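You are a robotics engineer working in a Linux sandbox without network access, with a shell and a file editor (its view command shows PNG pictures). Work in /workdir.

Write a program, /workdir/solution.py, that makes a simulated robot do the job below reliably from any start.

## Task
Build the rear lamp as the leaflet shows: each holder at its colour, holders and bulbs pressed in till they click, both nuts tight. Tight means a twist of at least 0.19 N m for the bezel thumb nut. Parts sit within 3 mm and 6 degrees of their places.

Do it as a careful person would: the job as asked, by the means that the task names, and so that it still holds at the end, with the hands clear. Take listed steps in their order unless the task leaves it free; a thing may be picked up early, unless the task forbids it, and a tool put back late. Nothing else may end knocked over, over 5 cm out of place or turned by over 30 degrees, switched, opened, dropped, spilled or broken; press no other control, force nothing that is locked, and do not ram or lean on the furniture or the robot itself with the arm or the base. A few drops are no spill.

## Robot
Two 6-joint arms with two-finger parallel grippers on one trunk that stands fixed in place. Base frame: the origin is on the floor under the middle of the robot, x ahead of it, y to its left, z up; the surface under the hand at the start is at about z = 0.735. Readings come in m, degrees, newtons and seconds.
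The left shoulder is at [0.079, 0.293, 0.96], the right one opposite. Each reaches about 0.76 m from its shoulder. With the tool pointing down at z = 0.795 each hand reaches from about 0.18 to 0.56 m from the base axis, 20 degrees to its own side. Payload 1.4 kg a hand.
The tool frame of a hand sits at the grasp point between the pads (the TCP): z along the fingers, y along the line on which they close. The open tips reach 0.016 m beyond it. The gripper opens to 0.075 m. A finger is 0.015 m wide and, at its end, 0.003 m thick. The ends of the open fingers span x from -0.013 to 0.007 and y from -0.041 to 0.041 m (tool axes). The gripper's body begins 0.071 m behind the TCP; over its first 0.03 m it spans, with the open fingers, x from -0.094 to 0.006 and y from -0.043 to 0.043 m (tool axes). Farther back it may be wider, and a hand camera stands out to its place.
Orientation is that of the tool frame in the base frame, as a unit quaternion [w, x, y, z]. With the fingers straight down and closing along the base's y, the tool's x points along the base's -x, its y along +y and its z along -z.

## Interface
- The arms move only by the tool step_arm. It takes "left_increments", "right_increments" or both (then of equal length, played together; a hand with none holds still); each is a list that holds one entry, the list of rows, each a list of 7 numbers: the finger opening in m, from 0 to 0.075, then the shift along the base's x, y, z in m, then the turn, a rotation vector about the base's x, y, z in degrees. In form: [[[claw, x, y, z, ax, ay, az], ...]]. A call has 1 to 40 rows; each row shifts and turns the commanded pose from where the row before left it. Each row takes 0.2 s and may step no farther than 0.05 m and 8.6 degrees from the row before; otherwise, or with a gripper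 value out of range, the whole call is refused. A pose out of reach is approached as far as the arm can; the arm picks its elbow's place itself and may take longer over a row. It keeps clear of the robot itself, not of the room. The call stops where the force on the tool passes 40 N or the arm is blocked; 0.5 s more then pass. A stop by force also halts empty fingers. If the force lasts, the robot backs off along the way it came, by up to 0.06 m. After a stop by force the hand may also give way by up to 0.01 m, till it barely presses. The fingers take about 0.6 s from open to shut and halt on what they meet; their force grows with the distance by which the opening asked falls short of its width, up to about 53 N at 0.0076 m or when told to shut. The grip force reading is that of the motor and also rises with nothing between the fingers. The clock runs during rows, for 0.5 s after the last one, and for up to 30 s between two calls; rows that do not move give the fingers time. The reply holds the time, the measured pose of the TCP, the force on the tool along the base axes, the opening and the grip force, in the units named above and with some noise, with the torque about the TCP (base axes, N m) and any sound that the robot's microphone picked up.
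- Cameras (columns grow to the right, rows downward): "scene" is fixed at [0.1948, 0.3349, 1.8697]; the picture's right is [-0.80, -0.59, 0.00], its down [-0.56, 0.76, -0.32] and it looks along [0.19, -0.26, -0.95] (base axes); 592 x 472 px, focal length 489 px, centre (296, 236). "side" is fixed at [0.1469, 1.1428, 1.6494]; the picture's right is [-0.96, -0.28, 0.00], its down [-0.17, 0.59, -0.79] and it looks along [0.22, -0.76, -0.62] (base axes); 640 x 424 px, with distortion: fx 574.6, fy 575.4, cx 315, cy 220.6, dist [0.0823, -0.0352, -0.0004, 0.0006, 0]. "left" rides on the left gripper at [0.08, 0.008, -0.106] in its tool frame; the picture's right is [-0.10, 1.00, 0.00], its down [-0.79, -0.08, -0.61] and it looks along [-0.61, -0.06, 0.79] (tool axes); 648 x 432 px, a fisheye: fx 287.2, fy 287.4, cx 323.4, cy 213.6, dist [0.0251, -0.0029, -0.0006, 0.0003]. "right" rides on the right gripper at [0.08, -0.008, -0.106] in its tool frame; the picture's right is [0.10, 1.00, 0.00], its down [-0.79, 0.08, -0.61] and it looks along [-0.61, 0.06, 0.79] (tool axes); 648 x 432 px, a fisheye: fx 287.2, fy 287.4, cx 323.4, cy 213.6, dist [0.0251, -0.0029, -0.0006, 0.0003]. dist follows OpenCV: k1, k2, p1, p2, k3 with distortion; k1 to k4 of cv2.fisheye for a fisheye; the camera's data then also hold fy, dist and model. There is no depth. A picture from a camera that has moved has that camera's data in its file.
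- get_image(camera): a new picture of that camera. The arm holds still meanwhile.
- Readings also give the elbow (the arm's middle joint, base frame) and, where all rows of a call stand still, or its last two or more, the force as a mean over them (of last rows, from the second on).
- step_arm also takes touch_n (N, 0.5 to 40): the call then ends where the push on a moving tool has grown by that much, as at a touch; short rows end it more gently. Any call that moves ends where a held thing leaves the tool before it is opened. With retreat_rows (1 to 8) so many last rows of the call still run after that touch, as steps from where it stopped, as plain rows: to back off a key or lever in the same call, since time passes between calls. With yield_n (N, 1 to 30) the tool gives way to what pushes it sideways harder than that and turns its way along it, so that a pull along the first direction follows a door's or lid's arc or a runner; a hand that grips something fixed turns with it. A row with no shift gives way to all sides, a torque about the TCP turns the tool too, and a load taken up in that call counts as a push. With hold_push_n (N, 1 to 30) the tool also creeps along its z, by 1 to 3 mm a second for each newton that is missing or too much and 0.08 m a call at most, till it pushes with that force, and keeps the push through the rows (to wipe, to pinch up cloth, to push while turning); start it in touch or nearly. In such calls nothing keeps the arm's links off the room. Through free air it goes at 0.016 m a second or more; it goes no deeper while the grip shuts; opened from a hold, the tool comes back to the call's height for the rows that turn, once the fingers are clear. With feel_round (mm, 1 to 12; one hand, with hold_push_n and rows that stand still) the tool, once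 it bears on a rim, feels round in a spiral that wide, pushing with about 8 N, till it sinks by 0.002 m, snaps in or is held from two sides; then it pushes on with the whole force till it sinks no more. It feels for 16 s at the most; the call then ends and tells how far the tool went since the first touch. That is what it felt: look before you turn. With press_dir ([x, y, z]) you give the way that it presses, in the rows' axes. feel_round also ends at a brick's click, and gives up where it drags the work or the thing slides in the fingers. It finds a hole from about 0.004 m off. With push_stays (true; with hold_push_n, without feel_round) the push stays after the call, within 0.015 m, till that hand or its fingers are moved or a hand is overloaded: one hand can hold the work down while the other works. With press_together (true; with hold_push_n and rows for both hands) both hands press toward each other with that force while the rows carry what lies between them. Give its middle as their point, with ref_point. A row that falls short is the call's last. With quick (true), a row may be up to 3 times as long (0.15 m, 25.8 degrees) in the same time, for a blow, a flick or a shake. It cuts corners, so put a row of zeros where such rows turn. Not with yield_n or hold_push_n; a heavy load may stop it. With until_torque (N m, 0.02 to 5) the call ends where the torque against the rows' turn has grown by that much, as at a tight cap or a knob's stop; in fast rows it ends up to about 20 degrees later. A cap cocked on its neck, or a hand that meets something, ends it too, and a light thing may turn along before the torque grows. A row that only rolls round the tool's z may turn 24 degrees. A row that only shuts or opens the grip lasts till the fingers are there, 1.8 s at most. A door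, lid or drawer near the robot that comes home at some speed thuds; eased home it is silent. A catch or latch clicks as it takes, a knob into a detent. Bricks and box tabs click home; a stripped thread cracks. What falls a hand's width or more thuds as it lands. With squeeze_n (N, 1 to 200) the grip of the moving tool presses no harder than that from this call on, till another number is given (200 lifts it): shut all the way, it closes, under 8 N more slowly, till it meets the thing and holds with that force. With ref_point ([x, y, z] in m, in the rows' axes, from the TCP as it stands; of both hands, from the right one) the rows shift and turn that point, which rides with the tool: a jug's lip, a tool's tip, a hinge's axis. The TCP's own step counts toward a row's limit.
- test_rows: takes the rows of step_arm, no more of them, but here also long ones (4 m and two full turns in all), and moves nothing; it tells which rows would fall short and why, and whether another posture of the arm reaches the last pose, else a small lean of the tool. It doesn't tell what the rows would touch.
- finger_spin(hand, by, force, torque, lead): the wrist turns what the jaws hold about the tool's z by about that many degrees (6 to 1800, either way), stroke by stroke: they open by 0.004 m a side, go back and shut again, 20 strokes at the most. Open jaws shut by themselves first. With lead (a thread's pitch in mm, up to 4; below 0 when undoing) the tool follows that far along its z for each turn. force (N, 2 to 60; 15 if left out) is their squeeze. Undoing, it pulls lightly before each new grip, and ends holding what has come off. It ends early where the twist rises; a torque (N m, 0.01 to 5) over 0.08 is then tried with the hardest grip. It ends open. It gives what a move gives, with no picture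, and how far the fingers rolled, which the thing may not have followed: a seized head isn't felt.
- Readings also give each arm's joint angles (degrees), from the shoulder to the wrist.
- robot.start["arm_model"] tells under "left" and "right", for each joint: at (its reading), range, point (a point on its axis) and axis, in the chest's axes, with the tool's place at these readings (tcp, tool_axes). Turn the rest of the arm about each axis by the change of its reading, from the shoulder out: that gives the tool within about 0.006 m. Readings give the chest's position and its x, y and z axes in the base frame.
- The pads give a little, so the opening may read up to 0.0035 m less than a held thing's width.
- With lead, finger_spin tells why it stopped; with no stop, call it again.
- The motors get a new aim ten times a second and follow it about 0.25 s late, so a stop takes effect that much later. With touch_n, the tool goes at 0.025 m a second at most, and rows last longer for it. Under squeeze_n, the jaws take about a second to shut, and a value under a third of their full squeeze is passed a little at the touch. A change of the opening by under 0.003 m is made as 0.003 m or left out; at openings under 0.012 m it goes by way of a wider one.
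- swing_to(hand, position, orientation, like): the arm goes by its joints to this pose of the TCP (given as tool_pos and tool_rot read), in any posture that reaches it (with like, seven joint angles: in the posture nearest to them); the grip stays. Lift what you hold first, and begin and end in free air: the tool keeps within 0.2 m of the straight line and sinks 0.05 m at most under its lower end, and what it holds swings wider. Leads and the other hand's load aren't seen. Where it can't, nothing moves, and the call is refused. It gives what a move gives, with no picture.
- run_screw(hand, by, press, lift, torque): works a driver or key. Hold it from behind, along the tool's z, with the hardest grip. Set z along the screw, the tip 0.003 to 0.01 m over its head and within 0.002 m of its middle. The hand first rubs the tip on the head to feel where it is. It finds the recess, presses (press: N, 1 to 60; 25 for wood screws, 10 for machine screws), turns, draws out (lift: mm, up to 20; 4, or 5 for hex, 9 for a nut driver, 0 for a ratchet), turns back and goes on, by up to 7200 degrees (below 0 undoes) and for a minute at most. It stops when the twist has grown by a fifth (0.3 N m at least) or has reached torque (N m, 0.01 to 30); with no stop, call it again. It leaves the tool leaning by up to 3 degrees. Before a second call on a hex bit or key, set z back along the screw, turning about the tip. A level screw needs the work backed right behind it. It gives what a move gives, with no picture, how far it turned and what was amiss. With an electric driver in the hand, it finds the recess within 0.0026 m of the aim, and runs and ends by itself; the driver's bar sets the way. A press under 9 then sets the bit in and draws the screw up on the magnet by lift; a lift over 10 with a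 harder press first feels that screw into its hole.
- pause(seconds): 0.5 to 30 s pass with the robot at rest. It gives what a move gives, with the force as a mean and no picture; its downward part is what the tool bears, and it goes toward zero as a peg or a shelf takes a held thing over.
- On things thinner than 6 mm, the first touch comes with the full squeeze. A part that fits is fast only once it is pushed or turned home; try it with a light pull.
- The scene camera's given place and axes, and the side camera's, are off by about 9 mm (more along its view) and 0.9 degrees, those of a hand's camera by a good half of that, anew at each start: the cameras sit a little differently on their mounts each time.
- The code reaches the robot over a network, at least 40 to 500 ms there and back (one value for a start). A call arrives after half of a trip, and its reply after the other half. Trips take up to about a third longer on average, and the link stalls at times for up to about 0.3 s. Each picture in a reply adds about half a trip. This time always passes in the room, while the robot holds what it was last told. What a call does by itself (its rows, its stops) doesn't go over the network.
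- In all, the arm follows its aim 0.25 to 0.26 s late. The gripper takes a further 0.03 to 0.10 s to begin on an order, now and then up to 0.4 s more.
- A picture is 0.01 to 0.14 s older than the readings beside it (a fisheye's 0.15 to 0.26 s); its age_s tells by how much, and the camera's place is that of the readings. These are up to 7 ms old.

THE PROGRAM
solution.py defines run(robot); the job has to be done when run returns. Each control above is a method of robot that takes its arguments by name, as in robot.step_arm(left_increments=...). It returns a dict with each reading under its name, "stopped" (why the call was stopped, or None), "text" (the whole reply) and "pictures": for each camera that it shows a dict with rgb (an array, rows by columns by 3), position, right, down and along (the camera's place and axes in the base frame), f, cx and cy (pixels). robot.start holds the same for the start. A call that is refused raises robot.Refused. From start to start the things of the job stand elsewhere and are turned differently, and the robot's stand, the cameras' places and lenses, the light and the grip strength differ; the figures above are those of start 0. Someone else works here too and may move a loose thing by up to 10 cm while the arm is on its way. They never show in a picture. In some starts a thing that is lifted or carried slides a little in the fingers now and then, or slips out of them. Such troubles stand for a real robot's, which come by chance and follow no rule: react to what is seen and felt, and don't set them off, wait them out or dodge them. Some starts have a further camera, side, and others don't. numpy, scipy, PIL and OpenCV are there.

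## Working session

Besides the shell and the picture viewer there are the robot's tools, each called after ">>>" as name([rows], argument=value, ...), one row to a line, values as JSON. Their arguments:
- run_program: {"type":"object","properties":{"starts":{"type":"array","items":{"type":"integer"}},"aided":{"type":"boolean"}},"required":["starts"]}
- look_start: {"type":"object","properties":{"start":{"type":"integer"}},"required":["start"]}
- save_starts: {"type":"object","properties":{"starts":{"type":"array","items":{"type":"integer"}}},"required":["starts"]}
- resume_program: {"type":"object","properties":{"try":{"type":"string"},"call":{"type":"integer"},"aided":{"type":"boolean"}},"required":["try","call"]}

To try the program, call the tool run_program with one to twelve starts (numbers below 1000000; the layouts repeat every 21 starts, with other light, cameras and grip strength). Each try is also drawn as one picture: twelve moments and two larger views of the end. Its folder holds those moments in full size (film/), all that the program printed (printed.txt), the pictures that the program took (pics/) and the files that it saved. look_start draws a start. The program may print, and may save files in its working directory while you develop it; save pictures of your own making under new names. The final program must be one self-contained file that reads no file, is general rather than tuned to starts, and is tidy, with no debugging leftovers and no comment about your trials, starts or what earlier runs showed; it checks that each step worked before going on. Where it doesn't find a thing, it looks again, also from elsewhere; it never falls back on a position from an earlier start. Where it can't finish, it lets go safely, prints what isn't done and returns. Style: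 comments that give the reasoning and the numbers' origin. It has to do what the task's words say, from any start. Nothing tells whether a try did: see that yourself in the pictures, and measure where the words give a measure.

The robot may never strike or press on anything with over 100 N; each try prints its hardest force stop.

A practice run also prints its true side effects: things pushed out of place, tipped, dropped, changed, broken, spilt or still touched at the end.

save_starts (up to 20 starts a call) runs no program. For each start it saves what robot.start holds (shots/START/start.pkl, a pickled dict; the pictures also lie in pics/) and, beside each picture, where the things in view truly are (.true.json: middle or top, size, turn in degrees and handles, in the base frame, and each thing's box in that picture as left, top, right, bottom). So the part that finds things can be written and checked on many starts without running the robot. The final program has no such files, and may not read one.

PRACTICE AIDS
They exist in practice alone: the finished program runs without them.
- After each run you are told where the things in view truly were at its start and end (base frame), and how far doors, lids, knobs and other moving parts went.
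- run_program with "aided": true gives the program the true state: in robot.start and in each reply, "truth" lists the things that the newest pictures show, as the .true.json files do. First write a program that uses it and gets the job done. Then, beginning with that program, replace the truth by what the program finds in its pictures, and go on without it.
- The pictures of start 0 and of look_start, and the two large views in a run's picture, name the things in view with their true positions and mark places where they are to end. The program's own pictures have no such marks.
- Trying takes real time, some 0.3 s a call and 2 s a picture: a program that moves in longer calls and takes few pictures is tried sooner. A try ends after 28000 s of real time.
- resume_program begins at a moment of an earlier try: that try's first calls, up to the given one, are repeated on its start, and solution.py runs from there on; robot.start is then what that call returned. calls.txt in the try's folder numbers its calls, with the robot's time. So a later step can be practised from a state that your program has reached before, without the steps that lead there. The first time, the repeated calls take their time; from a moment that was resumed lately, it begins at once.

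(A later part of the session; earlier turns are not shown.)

```bash
cd /workdir && cat src/p8_eyes*; cat dev/dbg.py dev/build.py dev/sub.py
```

```text
# ----------------------------------------------------------------------------------------------
# The work place: getting about in it, and keeping track of what is where
# ----------------------------------------------------------------------------------------------

OTHER = {"left": "right", "right": "left"}
PARK = {hand: Pose([0.30, 0.35 * SIDE[hand], 0.95], lean(0, 0)) for hand in HANDS}

# First views of the left hand (mirrored for the right): bearing from the shoulder, distance, height,
# heading against that bearing, tilt. They see the middle of the table while every joint takes
# several angles, and stay over it, clear of whatever stands at its ends and its back.
FIRST_VIEWS = ((-30, 0.42, 0.87, 90, -30), (-45, 0.40, 0.87, 75, 30), (-40, 0.42, 0.87, 45, 30), (-50, 0.52, 0.90, 45, 20),
               (-35, 0.38, 0.87, 30, 30), (-30, 0.54, 0.87, 30, 20), (-25, 0.50, 0.87, 0, 10), (-5, 0.38, 0.87, 30, -10),
               (0, 0.46, 0.87, -30, 10), (5, 0.48, 0.87, -90, 0))
ACROSS = -np.pi / 2 + span(20 * DEG, 0.7 * DEG)       # long things lie roughly along the table
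DEPTHS = (0.22, 0.80)                                 # the part of the table's depth that the arms reach


class Bench:
    def __init__(self, robot):
        self.rig, self.room = Rig(robot), Room()
        self.arms = self.rig.arms
        self.parked, self.housing, self.bezel = set(), None, None
        self.fitted = {}                 # body in the lamp -> its pose in the housing's frame

    def park(self, hand):
        if hand not in self.parked:
            self.travel(hand, PARK[hand], alone=False)
            self.parked.add(hand)

    def travel(self, hand, goal, load=(), alone=True):
        """Takes a hand to a pose by a clear way, with the other one out of the way."""
        if alone:
            self.park(OTHER[hand])
        self.parked.discard(hand)
        opening = self.rig.width(hand) if len(load) else max(self.rig.opening[hand], self.rig.width(hand))
        self.rig.go(hand, *route(self.room, self.arms[hand], self.rig.tool(hand), goal, opening, load))

    def first_views(self, hand):
        """Calibrates a hand's camera on its fingers, over bare table, and takes the first views."""
        rig, arm, side = self.rig, self.arms[hand], SIDE[hand]
        place = np.array([0.27, side * 0.1, 0.86])
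        rig.go(hand, Pose(place, lean(arm.bearing(place), -25 * DEG)))
        fingers, views = [], []
        for opening in (0.03, 0.055, WIDE):
            rig.set_fingers(hand, opening)
            fingers.append(rig.look(hand))
        arm.table_tint = np.median(tint(fingers[-1].smooth())[60:200, 200:450].reshape(-1, 2), 0)
        rig.mount[hand], share = calibrate_mount(fingers)
        log(hand, "mount", share, rig.mount[hand].minus(RECKONED_MOUNT[hand]) / s6)   #D
        for bearing, distance, z, heading, tilt in FIRST_VIEWS:
            place = np.r_[(arm.base + distance * turn(2, side * bearing * DEG)[:, 0])[:2], z]
            rig.go(hand, Pose(place, lean(side * (bearing + heading) * DEG, tilt * DEG)))
            views.append(rig.look(hand))
        rig.go(hand, PARK[hand])
        return views

    def survey(self):
        """Finds the furniture, calibrates the arms on it, and then finds the parts."""
        for hand in HANDS:
            self.rig.go(hand, PARK[hand])
        views = [view for hand in HANDS for view in self.first_views(hand)]
        self.parked, arms = set(HANDS), list(self.arms.values())
        self.housing = calibrate_on_housing(views)
        for view in views:
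            view.put(view.reckoned())
        self.bezel = search_flat(views, BEZEL, TABLE + BEZEL_LIES * MM, (0.5, 0.72), (-0.2, 0.2), ACROSS)
        furniture = [self.housing, self.bezel, search_flat(views, BOARD, TABLE, (0.4, 0.62), (0.2, 0.55), ACROSS),
                     search_flat(views, RACK, TABLE, (0.4, 0.62), (-0.55, -0.2), np.r_[ACROSS, ACROSS + np.pi])]
        fit(views, furniture, arms=arms, reaches=(3, 3, 2))
        rest = Body(REST, flat(*self.bezel.pose.p[:2], TABLE, self.bezel.pose.yaw))
        self.room.bodies, self.room.ends = furniture + [find_leaflet(views, self.bezel), rest], find_table_ends(views)
        log("ends", self.room.ends, [(b.pose.p * 1000, round(b.pose.yaw / DEG)) for b in self.room.bodies])   #D
        self.cover(views, (0.36, 0.69), self.room.ends + [0.09, -0.09])
        fit(views, furniture, arms=arms, reaches=(3, 2))
        log("survey", len(views), np.std([v.tool.minus(v.reckoned()) for v in views], 0) / s6, [float(round(agreement(views[::2], b)[0], 2)) for b in furniture])   #D
        self.take_stock(views, DEPTHS, self.room.ends + [0.02, -0.02])

    def cover(self, views, xs, ys, count=3):
        """Adds views until each place within the bounds shows in several from near by."""
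        spaced = lambda ends: np.linspace(*ends, int(np.ceil(np.ptp(ends) / 0.115)) + 1)
        leaflet = next(body for body in self.room.bodies if body.shape is LEAFLET)
        for point in grid(spaced(ys), spaced(xs), [TABLE + 0.02])[:, [1, 0, 2]]:
            along, behind, _ = leaflet.pose.into(point)
            if behind < -0.02 or abs(along) > 0.23:
                self.look_round(views, point, count)
        return views

    def look_round(self, views, point, count):
        arm, ball = self.arms["left" if point[1] > 0 else "right"], point + 0.03 * np.r_[np.eye(3)[:2], -np.eye(3)[:2]]
        eyes = [view.camera.p for view in views if np.linalg.norm(view.camera.p - point) < 0.27 and view.sees(ball).all()]
        for pose in viewpoints(self.room, arm, point, count - len(eyes), eyes) if len(eyes) < count else ():
            try:
                self.rig.opening[arm.hand] = WIDE
                self.travel(arm.hand, pose)
                views.append(self.rig.look(arm.hand))
            except NoWay:
                log("no way to a viewpoint", point)   #D
                continue
        return views

    def loose(self):
        return [body for body in self.room.bodies if isinstance(body, Part) and body not in self.fitted]

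    def take_stock(self, views, xs, ys):
        """Replaces what was known of the loose parts within the bounds by what the views show."""
        gone = [part for part in self.loose() if xs[0] < part.middle[0] < xs[1] and ys[0] < part.middle[1] < ys[1]]
        self.room.bodies = self.room.others(*gone)
        wanted = {sort: number - sum(isinstance(body, Part) and body.sort == sort for body in self.room.bodies) for sort, number in STOCK.items()}
        dbg.stock(views, self.room.bodies, wanted, xs, ys, gone, globals())   #D
        found = find_parts(views, wanted, self.room.bodies, xs, ys, gone)
        self.room.bodies += found
        for p in found: log("  found", p, p.middle * 1000, "tilt", np.arccos(p.pose.axis[2]) / DEG, "merit", p.merit, *[(p.middle - g.middle) * 1000 for g in gone if g.sort == p.sort][:1])   #D
        return found

    def register(self, views):
        """Lines fresh views up on the furniture near them, which may itself have crept a little."""
        near = [body.expect_level(1 * MM, 0.3 * DEG) for body in self.room.bodies if body.shape in (HOUSING, BOARD, RACK)
                and min(body.distance(view.camera.p) for view in views) < 0.25]
        near = [body for body in near if agreement(views, body, self.room.bodies)[0] > 0.15]
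        if near:
            fit(views, near, self.room.bodies, (3, 2))
        self.ride()

    def ride(self):
        for body, place in self.fitted.items():
            body.pose = self.housing.pose @ place

    def search(self, centre, half):
        """Looks afresh at a square of the table."""
        xs = np.clip(centre[0] + np.array([-half, half]), *DEPTHS)
        ys = np.clip(centre[1] + np.array([-half, half]), *(self.room.ends + [0.02, -0.02]))
        views = self.look_round([], centre, 4) if half < 0.06 else self.cover([], xs + [0.04, -0.04], ys + [0.04, -0.04], 4)
        if len(views) < 2:
            raise Trouble("the cameras cannot get a look at the place")
        self.register(views)
        found = self.take_stock(views, xs, ys)
        for p in found[:1]: [snap(f"insp{i}", v, [p], self.room.bodies, p.middle, 50) for i, v in enumerate(views_of(views, p.middle, 0.01, 2))]   #D
        return found

    def find(self, sort, skip=0):
        """A loose part of this sort, just seen from close by. It is looked for where it last was,
        then round there (someone may have moved it by 0.1 m), then all over the table."""
        last = self.housing.pose.p
        for half in (0.14, 1.0, None):
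            known = sorted((part for part in self.loose() if part.sort == sort), key=lambda part: np.linalg.norm(part.middle - last))
            if known:
                last = known[skip % len(known)].middle
                found = [part for part in self.search(last, 0.045) if part.sort == sort]
                if found:
                    return min(found, key=lambda part: np.linalg.norm(part.middle - last))
            if half:
                self.search(last, half)
        raise Missing(f"no {sort[1]} {sort[0]} is to be found")

    def sight(self, hand, bodies, view=None, hidden_by=()):
        """Finds from one picture where the tool is against these bodies, and how well the first shows."""
        view, others = view or self.rig.look(hand), [*self.room.bodies, *hidden_by]
        view.put(self.rig.tool(hand))
        before = self.rig.tool(hand).inv() @ bodies[0].pose   #D
        shifts = grid(span(5 * MM, 1 * MM), span(5 * MM, 1 * MM), [0])
        score = sum(support([view], body, shifts, others) for body in bodies) - 0.003 * np.linalg.norm(shifts, axis=1) / MM
        view.put(view.tool.shifted(-shifts[score.argmax()]))
        fit([view], bodies, others, (3, 2))
        self.rig.trust(view)
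        self.ride()
        share, count = agreement([view], bodies[0], others)
        log("sight", share, count, "drift", self.rig.drift[hand] / s6, "moved in tool", (view.tool.inv() @ bodies[0].pose).minus(before) / s6)   #D
        snap("sight", view, [*bodies, *hidden_by], others, view.tool.out([0, 0, 0.035]), 110)   #D
        return share


import numpy as np,cv2,pickle,time,os
np.set_printoptions(precision=2,suppress=True,linewidth=220)
OUT=None;CLOCK=[None];N=[0]
s6=np.r_[[1e-3]*3,[np.pi/180]*3]
def log(*a):
    global OUT
    if OUT is None: OUT=open('out.txt' if '/runs/' in os.getcwd() else '/dev/null','w')
    print(f'[{N[0]}]',*[f'{x:.2f}' if isinstance(x,(float,np.floating)) else x for x in a],file=OUT,flush=True)
def heard(r,control):
    N[0]+=1
    L=[l for l in r.get('text','').split('\n') if l and not l.startswith(('left_','right_','t:','chest','left joints','right joints','stops so'))]
    if L and control!='get_image': log('   >>',control,' / '.join(L)[:600])
def snap(name,view,bodies,others=(),at=None,half=90):
    if '/runs/' not in os.getcwd(): return
    im=(255*(view.rgb/255)**0.7).astype(np.uint8);o=np.zeros(2);k=1.5
    if at is not None:
        k=2.5;o=np.round(view.project(at)-half).astype(int);im=cv2.warpAffine(im,np.float32([[1,0,-o[0]],[0,1,-o[1]]]),(2*half,2*half))
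    im=cv2.resize(im,None,fx=k,fy=k,interpolation=cv2.INTER_CUBIC)
    for b in bodies:
        l,t,n=b.visible_edges(view,[*bodies,*others])
        for u in (view.project(b.pose.out(l))-o+0.5)*k-0.5: cv2.circle(im,(int(u[0]*8),int(u[1]*8)),7,(255,0,255),-1,cv2.LINE_AA,3)
    os.makedirs('dbg',exist_ok=True);cv2.imwrite(f'dbg/{N[0]:04d}_{name}.jpg',im[...,::-1])
def keep(job,tag):
    """checkpoint for resume_program"""
    if '/runs/' not in os.getcwd(): return
    g=job.rig;r,rep=g.robot,g.reply;g.robot=None;g.reply=None
    import sys;mod=type(job).__module__
    os.makedirs('ck',exist_ok=True)
    def plain(x,seen={}):
        return x
    try: open(f'ck/{N[0]}.pkl','wb').write(dumps(job))
    finally: g.robot,g.reply=r,rep
    log('checkpoint',tag)
import io
def dumps(job,G=None):
    G=G or type(job).__init__.__globals__;names={id(v):k for k,v in G.items() if type(v).__name__=='Shape' or isinstance(v,type)}
    names.update({id(v):'KINDS:'+k for k,v in G['KINDS'].items()})
    class P(pickle.Pickler):
        def persistent_id(self,o):
            if id(o) in names and (not isinstance(o,type) or o.__module__==G['Pose'].__module__): return names[id(o)]
    f=io.BytesIO();P(f,2).dump(job);return f.getvalue()
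def loads(path,G):
    class U(pickle.Unpickler):
        def persistent_load(self,n): return G['KINDS'][n[6:]] if n.startswith('KINDS:') else G[n]
    return U(open(path,'rb')).load()
def resume(job,robot):
    """if /workdir/tmp/resume names a checkpoint, and this is a resumed try, go on from it"""
    if robot.start['t']>1 and os.path.exists('/workdir/tmp/resume'):
        p=open('/workdir/tmp/resume').read().strip();job=loads(p,type(job).__init__.__globals__);job.rig.robot=robot;job.rig.reply=robot.start;N[0]=int(os.path.basename(p)[:-4])
    return job
def experiment(job,G):
    if job.rig.robot.start['t']>1 and os.path.exists('/workdir/tmp/exp.py'):
        G['job']=job;exec(open('/workdir/tmp/exp.py').read(),G);return True
def stock(views,bodies,wanted,xs,ys,hints,G):
    if '/runs/' not in os.getcwd(): return
    os.makedirs('stock',exist_ok=True);C=[v.cache for v in views]
    for v in views: v.cache={}
    open(f'stock/{N[0]}.pkl','wb').write(dumps((views,wanted,bodies,xs,ys,hints),G))
    for v,c in zip(views,C): v.cache=c
TRUTH=[None]
_heard=heard
def heard(r,control):
    _heard(r,control)
    if r.get('truth'): TRUTH[0]=r['truth']
def truth(body,tool):
    T=TRUTH[0]
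    if not T: return ''
    T=T['things'] if isinstance(T,dict) else T
    m=body.pose.out(body.kind.middle) if hasattr(body,'kind') else body.middle
    t=min(T,key=lambda t:np.linalg.norm(np.array(t['centre'])-m));d=np.array(t['centre'])-m
    if np.linalg.norm(d)>0.035: return ''
    return f"TRUE d {np.round(d*1000,1)} tilt {t.get('tilt')} mine {np.degrees(np.arccos(min(1,body.pose.axis[2]))):.1f}"
"""build.py -> dev/S.py (with #D lines);  build.py dev -> also solution.py with the #D lines;  build.py final -> solution.py without"""
import glob,sys,re
def source(): return ''.join(open(f).read() for f in sorted(glob.glob('/workdir/src/p*.py')))
if __name__=='__main__':
    s=source();open('/workdir/dev/S.py','w').write(s)
    if sys.argv[1:]==['dev']: open('/workdir/solution.py','w').write(s.rstrip()+'\n')
    if sys.argv[1:]==['final']: open('/workdir/solution.py','w').write(re.sub(r'\n{4,}','\n\n\n',''.join(l for l in s.splitlines(True) if not l.rstrip().endswith('#D'))).rstrip()+'\n')
def sub(f,a,b,n=1):
    f=f if f[0]=='/' else '/workdir/'+f;s=open(f).read();assert s.count(a)>=1,(f,a);open(f,'w').write(s.replace(a,b,n))
```

```bash
cd /workdir && cat src/p9_job*
```

```text
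# ----------------------------------------------------------------------------------------------
# The job
# ----------------------------------------------------------------------------------------------

SHOWS = 0.3                     # least share of a body's edges that a picture has to bear out
STEPS = ([(("holder", colour), x) for colour, x in SOCKETS.items()]             # in the leaflet's order
         + [(("cup", "grey"), x) for x in SOCKETS.values()]
         + [(("bulb", colour), x) for colour, x in zip(("amber", "clear", "clear", "clear"), SOCKETS.values())]
         + [(("lens", colour), x) for colour, x in zip(("amber", "red", "red", "clear"), SOCKETS.values())]
         + [(("bezel", "grey"), 0)] + [(("nut", "brass"), x) for x in STUDS])
# Where a hole is tried: the pictures give it within about a millimetre, and it takes from as far.
SEEK = np.concatenate([turn(2, 2 * np.pi * (np.arange(n) + r) / n)[..., 0] * r * MM for r, n in ((0, 2), (1.3, 4), (2.5, 6))])


class Load:
    """A body in a hand: its pose in the tool's frame as it was taken, and as it was last seen."""

    def __init__(self, body, grip, taken, lag):
        self.body, self.grip, self.taken, self.held = body, grip, taken, taken
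        self.lag = lag                   # of the arm's joints, before the load last touched anything

    @property
    def skin(self):
        return self.held.out(self.body.skin)

    def tool_for(self, place):
        return place @ self.held.inv()

    def fitted(self, view, guess, start):
        tool, body = view.tool, self.body
        body.pose = tool @ guess
        body.expect([1 * MM, 0.4 * MM, 1 * MM], [1 * DEG, 1.5 * DEG, 1 * DEG], tool.R).pose = tool @ start
        fit([view], [body], view_sd=FIXED, reaches=(3, 2))
        view.put(tool)
        return agreement([view], body)[0], tool.inv() @ body.pose

    def follow(self, view):
        """Finds the body between the fingers. The pads hold it on their middle plane, in which it
        may slide and turn. One camera hardly sees a slide along its line of sight, so there it is
        taken to have gone the way its weight pulls; and only a much better fit is believed."""
        body, tool, centre = self.body, view.tool, self.held.out(self.grip.hold.out([0, 0, TIP / 2]))
        share, held = self.fitted(view, self.taken, self.held)
        slides, tries = np.arange(-3, 13, 0.75)[:, None] * MM * unit(-tool.R[2] * [1, 0, 1]), []
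        for pitch in span(24 * DEG, 4 * DEG):
            turned = Pose(centre, turn(1, pitch)) @ Pose(-centre) @ self.held
            body.pose = tool @ turned
            score = support([view], body, slides @ tool.R.T) - 0.003 * (np.linalg.norm(slides, axis=1) / MM + abs(pitch) / DEG)
            tries.append((score.max(), turned.shifted(slides[score.argmax()])))
        start = max(tries, key=lambda t: t[0])[1]
        if np.linalg.norm(start.p - held.p) > 1.5 * MM:
            better, slid = self.fitted(view, start, start)
            log("SLID?", share, better, slid.minus(self.held) / s6)   #D
            if better > max(share + 0.15, 0.5):
                log("SLID")   #D
                share, held, self.taken = better, slid, start
        self.held, body.pose = held, tool @ held
        log("in hand", share, self.held.minus(self.taken) / s6, dbg.truth(body, tool))   #D
        return share


class Job(Bench):
    def __init__(self, robot):
        super().__init__(robot)
        self.loads, self.done = {}, []

    # ---- handling --------------------------------------------------------------------------

    def lower(self, hand, goal, heights):
        """Comes down in steps, each of which makes up for what the last one missed."""
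        for height in heights:
            self.rig.line(hand, goal.shifted(way_out(goal) * height * MM), 8 * MM if height > 10 else 4 * MM)
        log("   lowered", heights[-1], self.rig.tool(hand).minus(goal.shifted(way_out(goal) * heights[-1] * MM)) / s6, "lag", self.rig.lag(hand) / DEG)   #D

    def rise(self, hand, height):
        tool = self.rig.tool(hand)
        self.rig.line(hand, tool.shifted(way_out(tool) * height), 6 * MM)

    def reach_for(self, body, grip, alone=True):
        """Brings the open fingers round a body, looking twice on the way that it is still there."""
        hand, goal = grip.hand, lambda: body.pose @ grip.hold
        self.travel(hand, goal().shifted(way_out(goal()) * 55 * MM), alone=alone)
        self.rig.opening[hand] = grip.opening
        for heights in ((42,), (22,)):
            self.lower(hand, goal(), heights)
            if isinstance(body, Part):
                body.expect([1.5 * MM, 1.5 * MM, 0.3 * MM], [1 * DEG] * 3)
            else:
                body.expect_level(2 * MM, 1 * DEG)
            if self.sight(hand, [body]) < SHOWS:
                raise Trouble("the thing is no longer where it was")
        self.hover(hand, goal(), 11 * MM)
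        self.lower(hand, goal(), (4, 0))
        if (self.rig.tool(hand).p - goal().p)[2] > 2 * MM:
            self.lower(hand, goal(), (0,))
        if (self.rig.tool(hand).p - goal().p)[2] > 3 * MM:
            raise Trouble("the hand has met something on its way down")

    def shut(self, body, grip, squeeze):
        hand = grip.hand
        self.rig.set_fingers(hand, 0, squeeze_n=squeeze)
        self.rig.set_fingers(hand, 0)
        log("shut", self.rig.width(hand) / MM, "of", grip.width / MM, self.rig.reply[hand + "_grasp_force"], self.rig.tool(hand).minus(body.pose @ grip.hold) / s6)   #D
        self.loads[hand] = Load(body, grip, self.rig.tool(hand).inv() @ body.pose, self.rig.lag(hand))
        if not self.holds(hand):
            raise Trouble("the fingers did not get a proper hold")
        return self.loads[hand]

    def holds(self, hand):
        """The pads give by up to 3.5 mm (task sheet)."""
        return -5 * MM < self.rig.width(hand) - self.loads[hand].grip.width < 2.5 * MM

    def pick_up(self, body, grip, squeeze):
        self.reach_for(body, grip)
        load = self.shut(body, grip, squeeze)
        load.taken = load.held = load.taken.shifted(-EY * load.taken.out(grip.hold.p)[1])       # the pads centre it
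        self.room.bodies.remove(body)
        self.rise(grip.hand, 45 * MM)
        self.check_load(grip.hand)
        return load

    def check_load(self, hand):
        view = self.rig.look(hand)
        shown = self.holds(hand) and self.loads[hand].follow(view) > 0.2
        snap("hand", view, [self.loads[hand].body], (), view.tool.out([0, 0, 0.01]), 90)   #D
        if not shown:
            raise Trouble("the thing has slipped in the fingers")
        return view

    def let_go(self, hand):
        """Opens as far as there is room, and leaves upward."""
        rig, load = self.rig, self.loads.pop(hand)
        tool = rig.tool(hand)
        load.body.pose = tool @ load.held
        openings = np.minimum(load.grip.width + np.array([20 * MM, 14 * MM, LET_GO]), WIDE)
        rig.set_fingers(hand, next((w for w in openings if self.room.clearance(rig.arms[hand], stack([tool]), w, without=[load.body])[0] > 3 * MM), openings[-1]))
        if load.body not in self.room.bodies:
            self.room.bodies.append(load.body)
        self.rise(hand, 40 * MM)

    def set_down(self, hand, place):
        load = self.loads[hand]
        self.travel(hand, load.tool_for(place.shifted(EZ * 35 * MM)), load.skin)
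        self.check_load(hand)
        self.lower(hand, load.tool_for(place), (15, 6, -1))
        self.let_go(hand)

    def recover(self):
        """Frees the hands after a step has gone wrong."""
        for hand in HANDS:
            load = self.loads.get(hand)
            if load and load.body not in self.room.bodies and self.rig.width(hand) > 4 * MM:
                self.rise(hand, 15 * MM)
                self.lay_aside(hand)
            elif load:
                self.let_go(hand)
            elif lowest(stack([self.rig.tool(hand)]), WIDE)[0] < OVER_PARTS:
                self.rise(hand, 30 * MM)

    def lay_aside(self, hand):
        """Sets whatever is in the hand down on bare table, just as it hangs."""
        load, arm, tool = self.loads[hand], self.arms[hand], self.rig.tool(hand)
        spot = free_spot(self.room, [arm])
        turned = Pose(R=turn(2, SPINS) @ tool.R @ load.held.R)
        lows = turned.out(load.body.skin)[..., 2].min(1)
        places = Pose(spot - (turned.R @ load.body.shape.middle) * [1, 1, 0] - EZ * lows[:, None], turned.R)
        places = places.shifted(EZ * max(0, 2 * MM - lowest(places @ load.held.inv(), WIDE).min()))
        goal = load.tool_for(places[self.room.strain(arm, places @ load.held.inv(), load.grip.width).argmin()])
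        self.travel(hand, goal.shifted(EZ * 35 * MM), load.skin)
        self.lower(hand, goal, (15, 6, 1))
        self.let_go(hand)

    # ---- the housing -----------------------------------------------------------------------

    def bring_housing(self):
        """Where it lies, the arms cannot press straight down on the sockets. Both hands carry it
        by its posts to the place between them that each reaches from end to end."""
        rig, housing = self.rig, self.housing
        homes = [flat(x, y, TABLE, np.sign(housing.pose.yaw) * np.pi / 2) for x, y in grid([0.30, 0.29, 0.28, 0.31, 0.27], [0, -0.015, 0.015])]
        free = [min(Body(HOUSING, home).distance(body.pose.out(body.skin)).min() for body in self.room.others(housing, *self.fitted)) for home in homes]
        home = homes[np.argmax(np.minimum(free, 30 * MM))]
        log("home", home.p, np.array(free) / MM)   #D
        posts = []
        for hand in HANDS:
            x = max(STUDS, key=lambda x: SIDE[hand] * housing.pose.out([x * MM, 0, 0])[1])
            holds = grips(np.array([x, 0, 37]) * MM, 9 * MM, span(50 * DEG, 10 * DEG) - housing.pose.yaw, span(40 * DEG, 5 * DEG))
            cost, opening = taking(self.room, self.arms[hand], housing, holds, 18 * MM)
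            k = np.argmin(cost + self.room.strain(self.arms[hand], home @ holds, 30 * MM, [housing]))
            if not np.isfinite(cost[k]):
                raise Trouble("the housing's posts are out of reach")
            posts.append(Grip(hand, holds[k], 18 * MM, opening[k]))
        for grip in posts:
            self.reach_for(housing, grip, alone=grip is posts[0])
        loads = [self.shut(housing, grip, 200) for grip in posts]
        stops = [housing.pose, housing.pose.shifted(EZ * 35 * MM), home.shifted(EZ * 35 * MM), home.shifted(EZ * 8 * MM), home]
        for start, goal, pace in zip(stops, stops[1:], (6 * MM, 12 * MM, 6 * MM, 2 * MM)):
            rig.run({load.grip.hand: [rig.command_for(load.grip.hand, load.tool_for(pose), load.lag)
                                      for pose in between(start, goal, pace) + [goal]] for load in loads})
            log("carry", [rig.tool(l.grip.hand).minus(l.tool_for(goal))[:3] / MM for l in loads], [rig.width(h) for h in HANDS])   #D
        for hand in HANDS:
            rig.set_fingers(hand, 40 * MM)
        self.loads, housing.pose = {}, home
        for hand in HANDS:
            self.rise(hand, 65 * MM)
        self.find_housing(0.02)

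    def find_housing(self, half):
        old = self.housing.pose
        views = [view for x in (-0.07, 0.07) for view in self.look_round([], old.out([x, 0, 0.03]), 3)]
        self.housing.pose = search_flat(views, HOUSING, TABLE, old.p[0] + np.array([-half, half]), old.p[1] + np.array([-half, half]),
                                        old.yaw + span(4 * half, 0.5 * DEG)).pose
        self.ride()
        fit(views, [self.housing.expect_level(5 * MM, 2 * DEG)], self.room.bodies)
        self.ride()
        log("housing", self.housing.pose.p * 1000, self.housing.pose.yaw / DEG, agreement(views, self.housing, self.room.bodies), np.array([v.tool.minus(v.reckoned()) / s6 for v in views]))   #D

    # ---- round parts -----------------------------------------------------------------------

    def seat(self, kind, x):
        return self.housing.pose @ flat(x * MM, 0, kind.seat)

    def fit_part(self, sort, x, attempt):
        """Takes a part to its seat, by way of the table as often as it has to be gripped anew."""
        kind, arms = KINDS[sort[0]], list(self.arms.values())
        for lay_price in (7, 15, 30, 60):          # laying it down again and again would lead nowhere
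            part = self.find(sort, attempt // 2)
            seat = self.seat(kind, x)
            grip = plan_grip(self.room, arms, part, seat, lay_price)
            load, arm = self.pick_up(part, grip, kind.squeeze), self.arms[grip.hand]
            grip.hold = load.held.inv()
            _, purpose, place = plan_place(self.room, arm, part, grip, seat, relay_spot(self.room, arms, arm, part, seat), lay_price, leeway=5 * DEG)
            log("purpose", purpose)   #D
            if purpose is None:
                raise Trouble(f"there is no place for the {part} in this grip")
            if purpose in ("home", "loose"):
                return self.assemble(grip.hand, self.housing.pose.inv() @ place, x, purpose == "loose")
            self.set_down(grip.hand, place)
        raise Trouble(f"the {part} does not come to lie so that it can be put in")

    def line_up(self, hand, place, heights):
        """Brings the load down over its place in the housing's frame, looking at both at each height."""
        load = self.loads[hand]
        goal = lambda height: load.tool_for((self.housing.pose @ place).shifted(EZ * height))
        self.travel(hand, goal(heights[0] + 15 * MM), load.skin)
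        for height in heights:
            self.lower(hand, goal(height), (0,))
            view = self.check_load(hand)
            if self.sight(hand, [self.housing.expect_level(1.5 * MM, 0.5 * DEG)], view, [load.body]) < SHOWS:
                raise Trouble("the housing is no longer where it was")
        return goal(0)

    def assemble(self, hand, place, x, loosely):
        part = self.loads[hand].body
        kind, entry = part.kind, part.kind.entry - part.kind.seat
        goal = self.line_up(hand, place, (entry + 16 * MM, entry + 7 * MM))
        if kind.name == "nut":
            self.screw_on(hand, goal, entry)
        elif kind.name in ("holder", "bulb"):
            goal = self.insert(hand, goal, entry)
            home = not loosely and self.press(hand, goal)
            if loosely:
                self.push(hand, goal.shifted(EZ * 3 * MM), 2)
                self.ease(hand)
            self.let_go(hand)
            if not (home or self.press_again(part, place) or self.press_again(part, place)):
                raise Trouble(f"the {part} does not click")
        else:
            goal = self.insert(hand, goal, entry)
            self.push(hand, goal, 3)
            self.ease(hand)
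            self.let_go(hand)
            self.check_seat(hand, part, place)
        self.fitted[part] = place
        self.ride()

    def push(self, hand, goal, newtons):
        """Leads the load to where it is with the tool at this pose, and on with this force."""
        load = self.loads[hand]
        stopped = self.rig.push(hand, goal, load.lag, newtons, (goal @ load.held).out(load.body.shape.middle))
        log("   push", ((goal @ load.held).p[2] - TABLE) / MM, newtons, "->", (self.rig.tool(hand) @ load.held).minus(goal @ load.held) / s6, self.rig.force(hand), stopped or "")   #D
        return stopped

    def ease(self, hand):
        """Takes the force off, or the hand would spring down as it opens."""
        self.push(hand, self.rig.tool(hand), 0)

    def insert(self, hand, goal, entry):
        """Feels for the way in, `entry` above the seat. Returns the goal as it has been felt."""
        rig, load = self.rig, self.loads[hand]
        for offset in SEEK:
            target = goal.shifted(offset)
            self.hover(hand, target, entry + 2.5 * MM)
            load.lag = rig.lag(hand)
            self.push(hand, target.shifted(EZ * (entry - 2 * MM)), 0)
            self.push(hand, target.shifted(EZ * max(entry - 7 * MM, 0)), 9 if load.body.kind.name == "holder" else 2)
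            if (rig.tool(hand).p - goal.p)[2] < entry - 3 * MM:
                return goal.shifted((rig.tool(hand).p - goal.p) * [0.5, 0.5, 0] + offset / 2)
            self.push(hand, target.shifted(EZ * (entry + 6 * MM)), 0)
        raise Trouble(f"the {load.body} does not go in")

    def press(self, hand, goal):
        """Presses harder and harder till it clicks; push fits take up to 25 N (task sheet)."""
        heard = self.rig.clicks
        for newtons in (10, 15, 20, 25, 30, 35):
            if self.push(hand, goal, newtons) or self.rig.clicks > heard:
                break
        self.ease(hand)
        return self.rig.clicks > heard

    def hover(self, hand, goal, height):
        """Each move ends about 0.7 mm off by chance, so it is repeated till it has come out well."""
        for above in (2, 1, 0.5, 0, 0):
            self.rig.line(hand, goal.shifted(EZ * (height + above * MM)), 3 * MM)
            off = self.rig.tool(hand).p - goal.p - EZ * height
            if np.linalg.norm(off[:2]) < 0.7 * MM and off[2] < 2 * MM:
                break
        log("   hover", above, off / MM)   #D

    def press_again(self, part, place):
        """Takes a bulb that stands loosely in its holder by an upright grip, and presses it home."""
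        kind, holds = part.kind, grips(EZ * part.kind.grips[0], part.kind.bite, SPINS, [0])
        part.pose = (self.housing.pose @ place).shifted(EZ * 3 * MM)
        options = [(*taking(self.room, arm, part, holds, kind.width), hand) for hand, arm in self.arms.items()]
        cost, opening, hand = min(options, key=lambda option: option[0].min())
        grip = Grip(hand, holds[cost.argmin()], kind.width, opening[cost.argmin()], True)
        self.reach_for(part, grip)
        self.shut(part, grip, kind.squeeze)
        home = self.press(hand, self.rig.tool(hand).shifted(-EZ * 3 * MM))
        self.let_go(hand)
        return home

    def check_seat(self, hand, part, place):
        view = self.rig.look(hand)
        self.sight(hand, [self.housing.expect_level(1.5 * MM, 0.5 * DEG)], view)
        part.pose = self.housing.pose @ place
        shifts = span(12 * MM, 0.75 * MM)[:, None] * EZ
        part.pose = part.pose.shifted(shifts[support([view], part, shifts, self.room.bodies).argmax()])
        fit([view], [part.expect([0.7 * MM, 0.7 * MM, 3 * MM], [3 * DEG] * 3)], self.room.bodies, (3, 2), view_sd=FIXED)
        off, share = part.pose.minus(self.housing.pose @ place), agreement([view], part, self.room.bodies)[0]
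        log("SEAT", part, off / s6, share)   #D
        snap("seat", view, [part], self.room.bodies, part.middle, 70)   #D
        if share < SHOWS or np.linalg.norm(off[:3]) > 2.5 * MM or np.linalg.norm(off[3:5]) > 5 * DEG:
            raise Trouble(f"the {part} does not sit right")

    def screw_on(self, hand, goal, entry):
        self.hover(hand, goal, entry + 2.5 * MM)
        self.loads[hand].lag = self.rig.lag(hand)
        dbg.keep(self, "nut over stud")   #D
        raise Missing("stop")

    # ---- the bezel -------------------------------------------------------------------------

    def find_bezel(self):
        bezel = self.bezel
        for half, turning in ((0.01, 3 * DEG), (0.13, 40 * DEG)):
            old, views = bezel.pose, []
            for x, y in grid(span(0.1, 0.1), span(half, 0.12)):
                self.look_round(views, old.out([x, y, 0]), 2)
            self.register(views)
            found = [search_flat(views, BEZEL, z, old.p[0] + np.array([-half, half]), old.p[1] + np.array([-half, half]), old.yaw + span(turning, 0.7 * DEG))
                     for z in {old.p[2], TABLE}]
            for body in found:
                fit(views, [body], self.room.others(bezel))
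            share, body = max(((agreement(views, body, self.room.others(bezel))[0], body) for body in found), key=lambda f: f[0])
            log("bezel", share, body.pose.p * 1000, body.pose.yaw / DEG)   #D
            if share > 0.55:
                bezel.pose = body.pose
                return
        raise Missing("the bezel is not to be found")

    def fit_bezel(self, attempt):
        """On the lamp the lenses fill its holes, so it has to be held across its width. An arm can
        do that only near by: from the rest it is first fetched by its middle web."""
        bezel, seat = self.bezel, flat(0, 0, POST_TOP * MM)
        for _ in range(2):
            self.find_bezel()
            places = self.housing.pose @ seat @ Pose(np.zeros((2, 3)), turn(2, [0, np.pi]))
            cost, grip, place = plan_carry(self.room, self.arms.values(), bezel, ACROSS_BEZEL, 66 * MM, places)
            log("across", cost)   #D
            if cost < 8:
                self.pick_up(bezel, grip, 200)
                return self.lay_bezel(grip.hand, self.housing.pose.inv() @ place)
            cost, grip, place = plan_carry(self.room, self.arms.values(), bezel, BY_WEB, 18 * MM, *bezel_spots(self.room, self.arms.values(), bezel))
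            log("web", cost, place and place.p, place and place.yaw / DEG)   #D
            if grip is None:
                break
            self.pick_up(bezel, grip, 200)
            self.set_down(grip.hand, place)
            bezel.pose = flat(*bezel.pose.p[:2], TABLE, bezel.pose.yaw)
            dbg.keep(self, "bezel staged")   #D
        raise Trouble("the bezel cannot be gripped")

    def lay_bezel(self, hand, place):
        entry, load = (STUD_TOP - POST_TOP) * MM, self.loads[hand]
        goal = self.line_up(hand, place, (entry + 16 * MM, entry + 7 * MM))
        self.hover(hand, goal, entry + 2.5 * MM)
        load.lag = self.rig.lag(hand)
        dbg.keep(self, "bezel over studs")   #D
        raise Missing("stop")

    # ---- all of it -------------------------------------------------------------------------

    def persist(self, step, *arguments):
        for attempt in range(6):
            try:
                return step(*arguments, attempt)
            except Missing:
                raise
            except Trouble as trouble:
                log("TROUBLE", trouble)   #D
                last = trouble
                self.recover()
        raise last

    def work(self):
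        if not self.room.bodies:   #D
            self.survey()   #D
            dbg.keep(self, "surveyed")   #D
        if self.housing.pose.p[0] > 0.33:
            self.bring_housing()
        for sort, x in STEPS[len(self.done):]:
            dbg.keep(self, f"{len(self.done)} {sort} {x} t={self.rig.reply['t']}")   #D
            self.persist(*([self.fit_bezel] if sort[0] == "bezel" else [self.fit_part, sort, x]))
            self.done.append((sort, x))


def run(robot):
    job = Job(robot)
    job = dbg.resume(job, robot)   #D
    if dbg.experiment(job, globals()): return   #D
    try:
        job.work()
    except Trouble as trouble:
        print("Not done:", trouble)
```

```bash
cd /workdir && ls dev runs | head -120 && tail -30 runs/017_start0/out.txt && grep -n "found" runs/017_start0/out.txt | head -20
```

```text
dev:
S.py
S2.py
__pycache__
ba0.py
ba1.py
ba2.py
build.py
cam.py
cat.py
collect.py
dbg.py
dims.py
dims2.py
e1.py
e2.py
edge.py
f0.py
f1.py
k0.py
k1.py
kin.py
lab.py
mos.py
old_sift_calib.txt
plan_survey.py
prep.py
rob0.py
sub.py
t1.py
t10.py
t2.py
t3.py
t4.py
t5.py
t6.py
t7.py
t8.py
t9.py
u0.py
u1.py
u10.py
u2.py
u3.py
u4.py
u5.py
u6.py
u7.py
u8.py
u9.py
v1.py
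v2.py
v3.py
v4.py
vw.py
w1.py

runs:
002_start20
004_start0
005_start0
005_start13
006_start13
007_start0
008_start0
009_start0
010_start106
010_start107
010_start108
010_start109
010_start110
010_start111
010_start112
010_start113
010_start114
010_start115
010_start116
011_start117
011_start118
011_start119
011_start120
011_start121
011_start122
011_start123
011_start124
011_start125
011_start126
012_start111
013_start0
014_start0
015_start0
016_start0
017_start0
[881]    push 31.30 2 -> [-0.01  1.28  7.31  0.65  0.11 -0.28] [-0.69 -1.46  6.07] 
[882]    push 44.30 0 -> [-1.22  0.21 -3.77  0.13  0.61 -0.19] [ 0.46 -0.59 -0.79] 
[887]    hover 0 [-1.14 -0.27 -1.27]
[888]    push 36.30 0 -> [0.42 0.82 1.92 0.11 0.08 0.09] [-1.35 -0.56  0.45] 
[889]    push 31.30 2 -> [ 1.17  1.06  5.86  0.76  0.09 -0.22] [-0.58 -1.01  5.27] 
[890]    push 44.30 0 -> [-0.34 -0.29 -2.52  0.14  0.25 -0.13] [ 0.86  0.47 -0.66] 
[893]    hover 0.50 [ 0.56 -0.23  1.96]
[894]    push 36.30 0 -> [ 0.68  0.28  1.49  0.07 -0.33  0.03] [-0.04  0.05  0.75] 
[895]    push 31.30 2 -> [-1.05  0.42 -1.41  0.31 -0.    0.37] [-0.26  1.44  0.5 ] 
[896]    push 27.50 2 -> [-0.46  0.35 -0.51  0.25  0.09  0.33] [0.02 0.68 2.3 ] 
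[897]    push 26.99 0 -> [ 0.31  0.57  0.25  0.35 -0.04  0.21] [-0.28  0.27  1.01] 
[902]    lowered 42 [ 1.66 -1.5  -0.88 -0.04 -0.06  0.19] lag [-0.21 -0.1  -0.41  0.32 -0.32 -0.17]
[903] sight 0.58 55 drift [ 1.08  0.72  0.32  0.05 -0.05 -0.  ] moved in tool [ 0.78 -3.05  0.57  0.09 -0.28 -0.06]
[904]    lowered 22 [-0.13 -1.62  4.39 -0.19 -0.19 -0.23] lag [-0.05  0.18  0.16 -0.23 -0.36 -0.1 ]
[905] sight 0.71 52 drift [-0.16 -0.29 -0.02 -0.01  0.02  0.  ] moved in tool [-0.07  2.54 -0.55 -0.14 -0.21 -0.08]
[910]    hover 0 [ 1.24 -0.61 -0.54]
[912]    lowered 0 [-1.69  0.89  0.36  0.28 -0.   -0.07] lag [ 0.29  0.31 -0.33  0.07 -0.44 -0.38]
[914] shut 24.30 of 24.00 26.60 [-1.18  0.47  0.28  0.32  0.1   0.04]
[915]    push 24.48 10 -> [-0.25  0.34  0.53  0.04  0.1   0.  ] [-0.77  0.75 10.8 ] 
[916]    push 24.48 15 -> [-0.72  0.07 -0.48  0.05  0.1   0.  ] [ 0.73 -0.98 17.19] 
[917]    >> step_arm heard: snap
[917]    push 24.48 20 -> [-0.92  0.42 -2.16 -0.02  0.25 -0.09] [-0.83  1.41 19.05] 
[918]    push 22.32 0 -> [ 1.05  0.3   3.09  0.06 -0.15  0.1 ] [-1.22  1.25  1.21] 
[920] checkpoint 11 ('bulb', 'clear') 102 t=1639.1
[922] TROUBLE the cameras cannot get a look at the place
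[924] TROUBLE the cameras cannot get a look at the place
[926] TROUBLE the cameras cannot get a look at the place
[928] TROUBLE the cameras cannot get a look at the place
[930] TROUBLE the cameras cannot get a look at the place
[932] TROUBLE the cameras cannot get a look at the place
5:[155]   found amber lens [520.46 418.8  762.49] tilt 0.20 merit 0.90
6:[155]   found red lens [543.82 513.1  762.43] tilt 0.18 merit 0.82
7:[155]   found clear lens [553.78 234.21 760.11] tilt 12.73 merit 0.68
8:[155]   found red lens [681.22 314.73 755.17] tilt 1.24 merit 0.60
9:[155]   found grey cup [432.1  343.29 757.05] tilt 0.19 merit 0.92
10:[155]   found grey cup [447.53 243.39 757.  ] tilt 0.02 merit 0.87
11:[155]   found grey cup [432.34 418.54 757.05] tilt 0.22 merit 0.85
12:[155]   found grey cup [458.51 544.   752.86] tilt 13.18 merit 0.65
13:[155]   found white holder [ 420.77 -311.53  759.78] tilt 0.19 merit 0.96
14:[155]   found blue holder [ 411.72 -555.2   746.36] tilt 89.95 merit 0.91
15:[155]   found red holder [ 356.43 -410.2   746.43] tilt 89.92 merit 0.81
16:[155]   found orange holder [ 405.36 -184.32  746.21] tilt 90.02 merit 0.73
17:[155]   found brass nut [ 654.36 -279.73  743.09] tilt 0.18 merit 0.94
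18:[155]   found brass nut [ 525.42 -360.42  752.31] tilt 0.06 merit 0.86
19:[155]   found amber bulb [ 473.13 -310.79  766.67] tilt 0.04 merit 0.70
20:[155]   found clear bulb [ 507.74 -238.54  754.57] tilt 81.00 merit 0.64
21:[155]   found clear bulb [ 509.49 -446.92  754.58] tilt 80.95 merit 0.57
22:[155]   found clear bulb [815.24 182.38 747.7 ] tilt 81.06 merit 0.46
50:[207]   found orange holder [ 406.24 -184.8   746.02] tilt 89.98 merit 0.85 [ 0.89 -0.48 -0.19]
63:[238]   found orange holder [ 313.79 -478.21  746.24] tilt 90.09 merit 0.88 [ 4.02  1.   -0.69]
```

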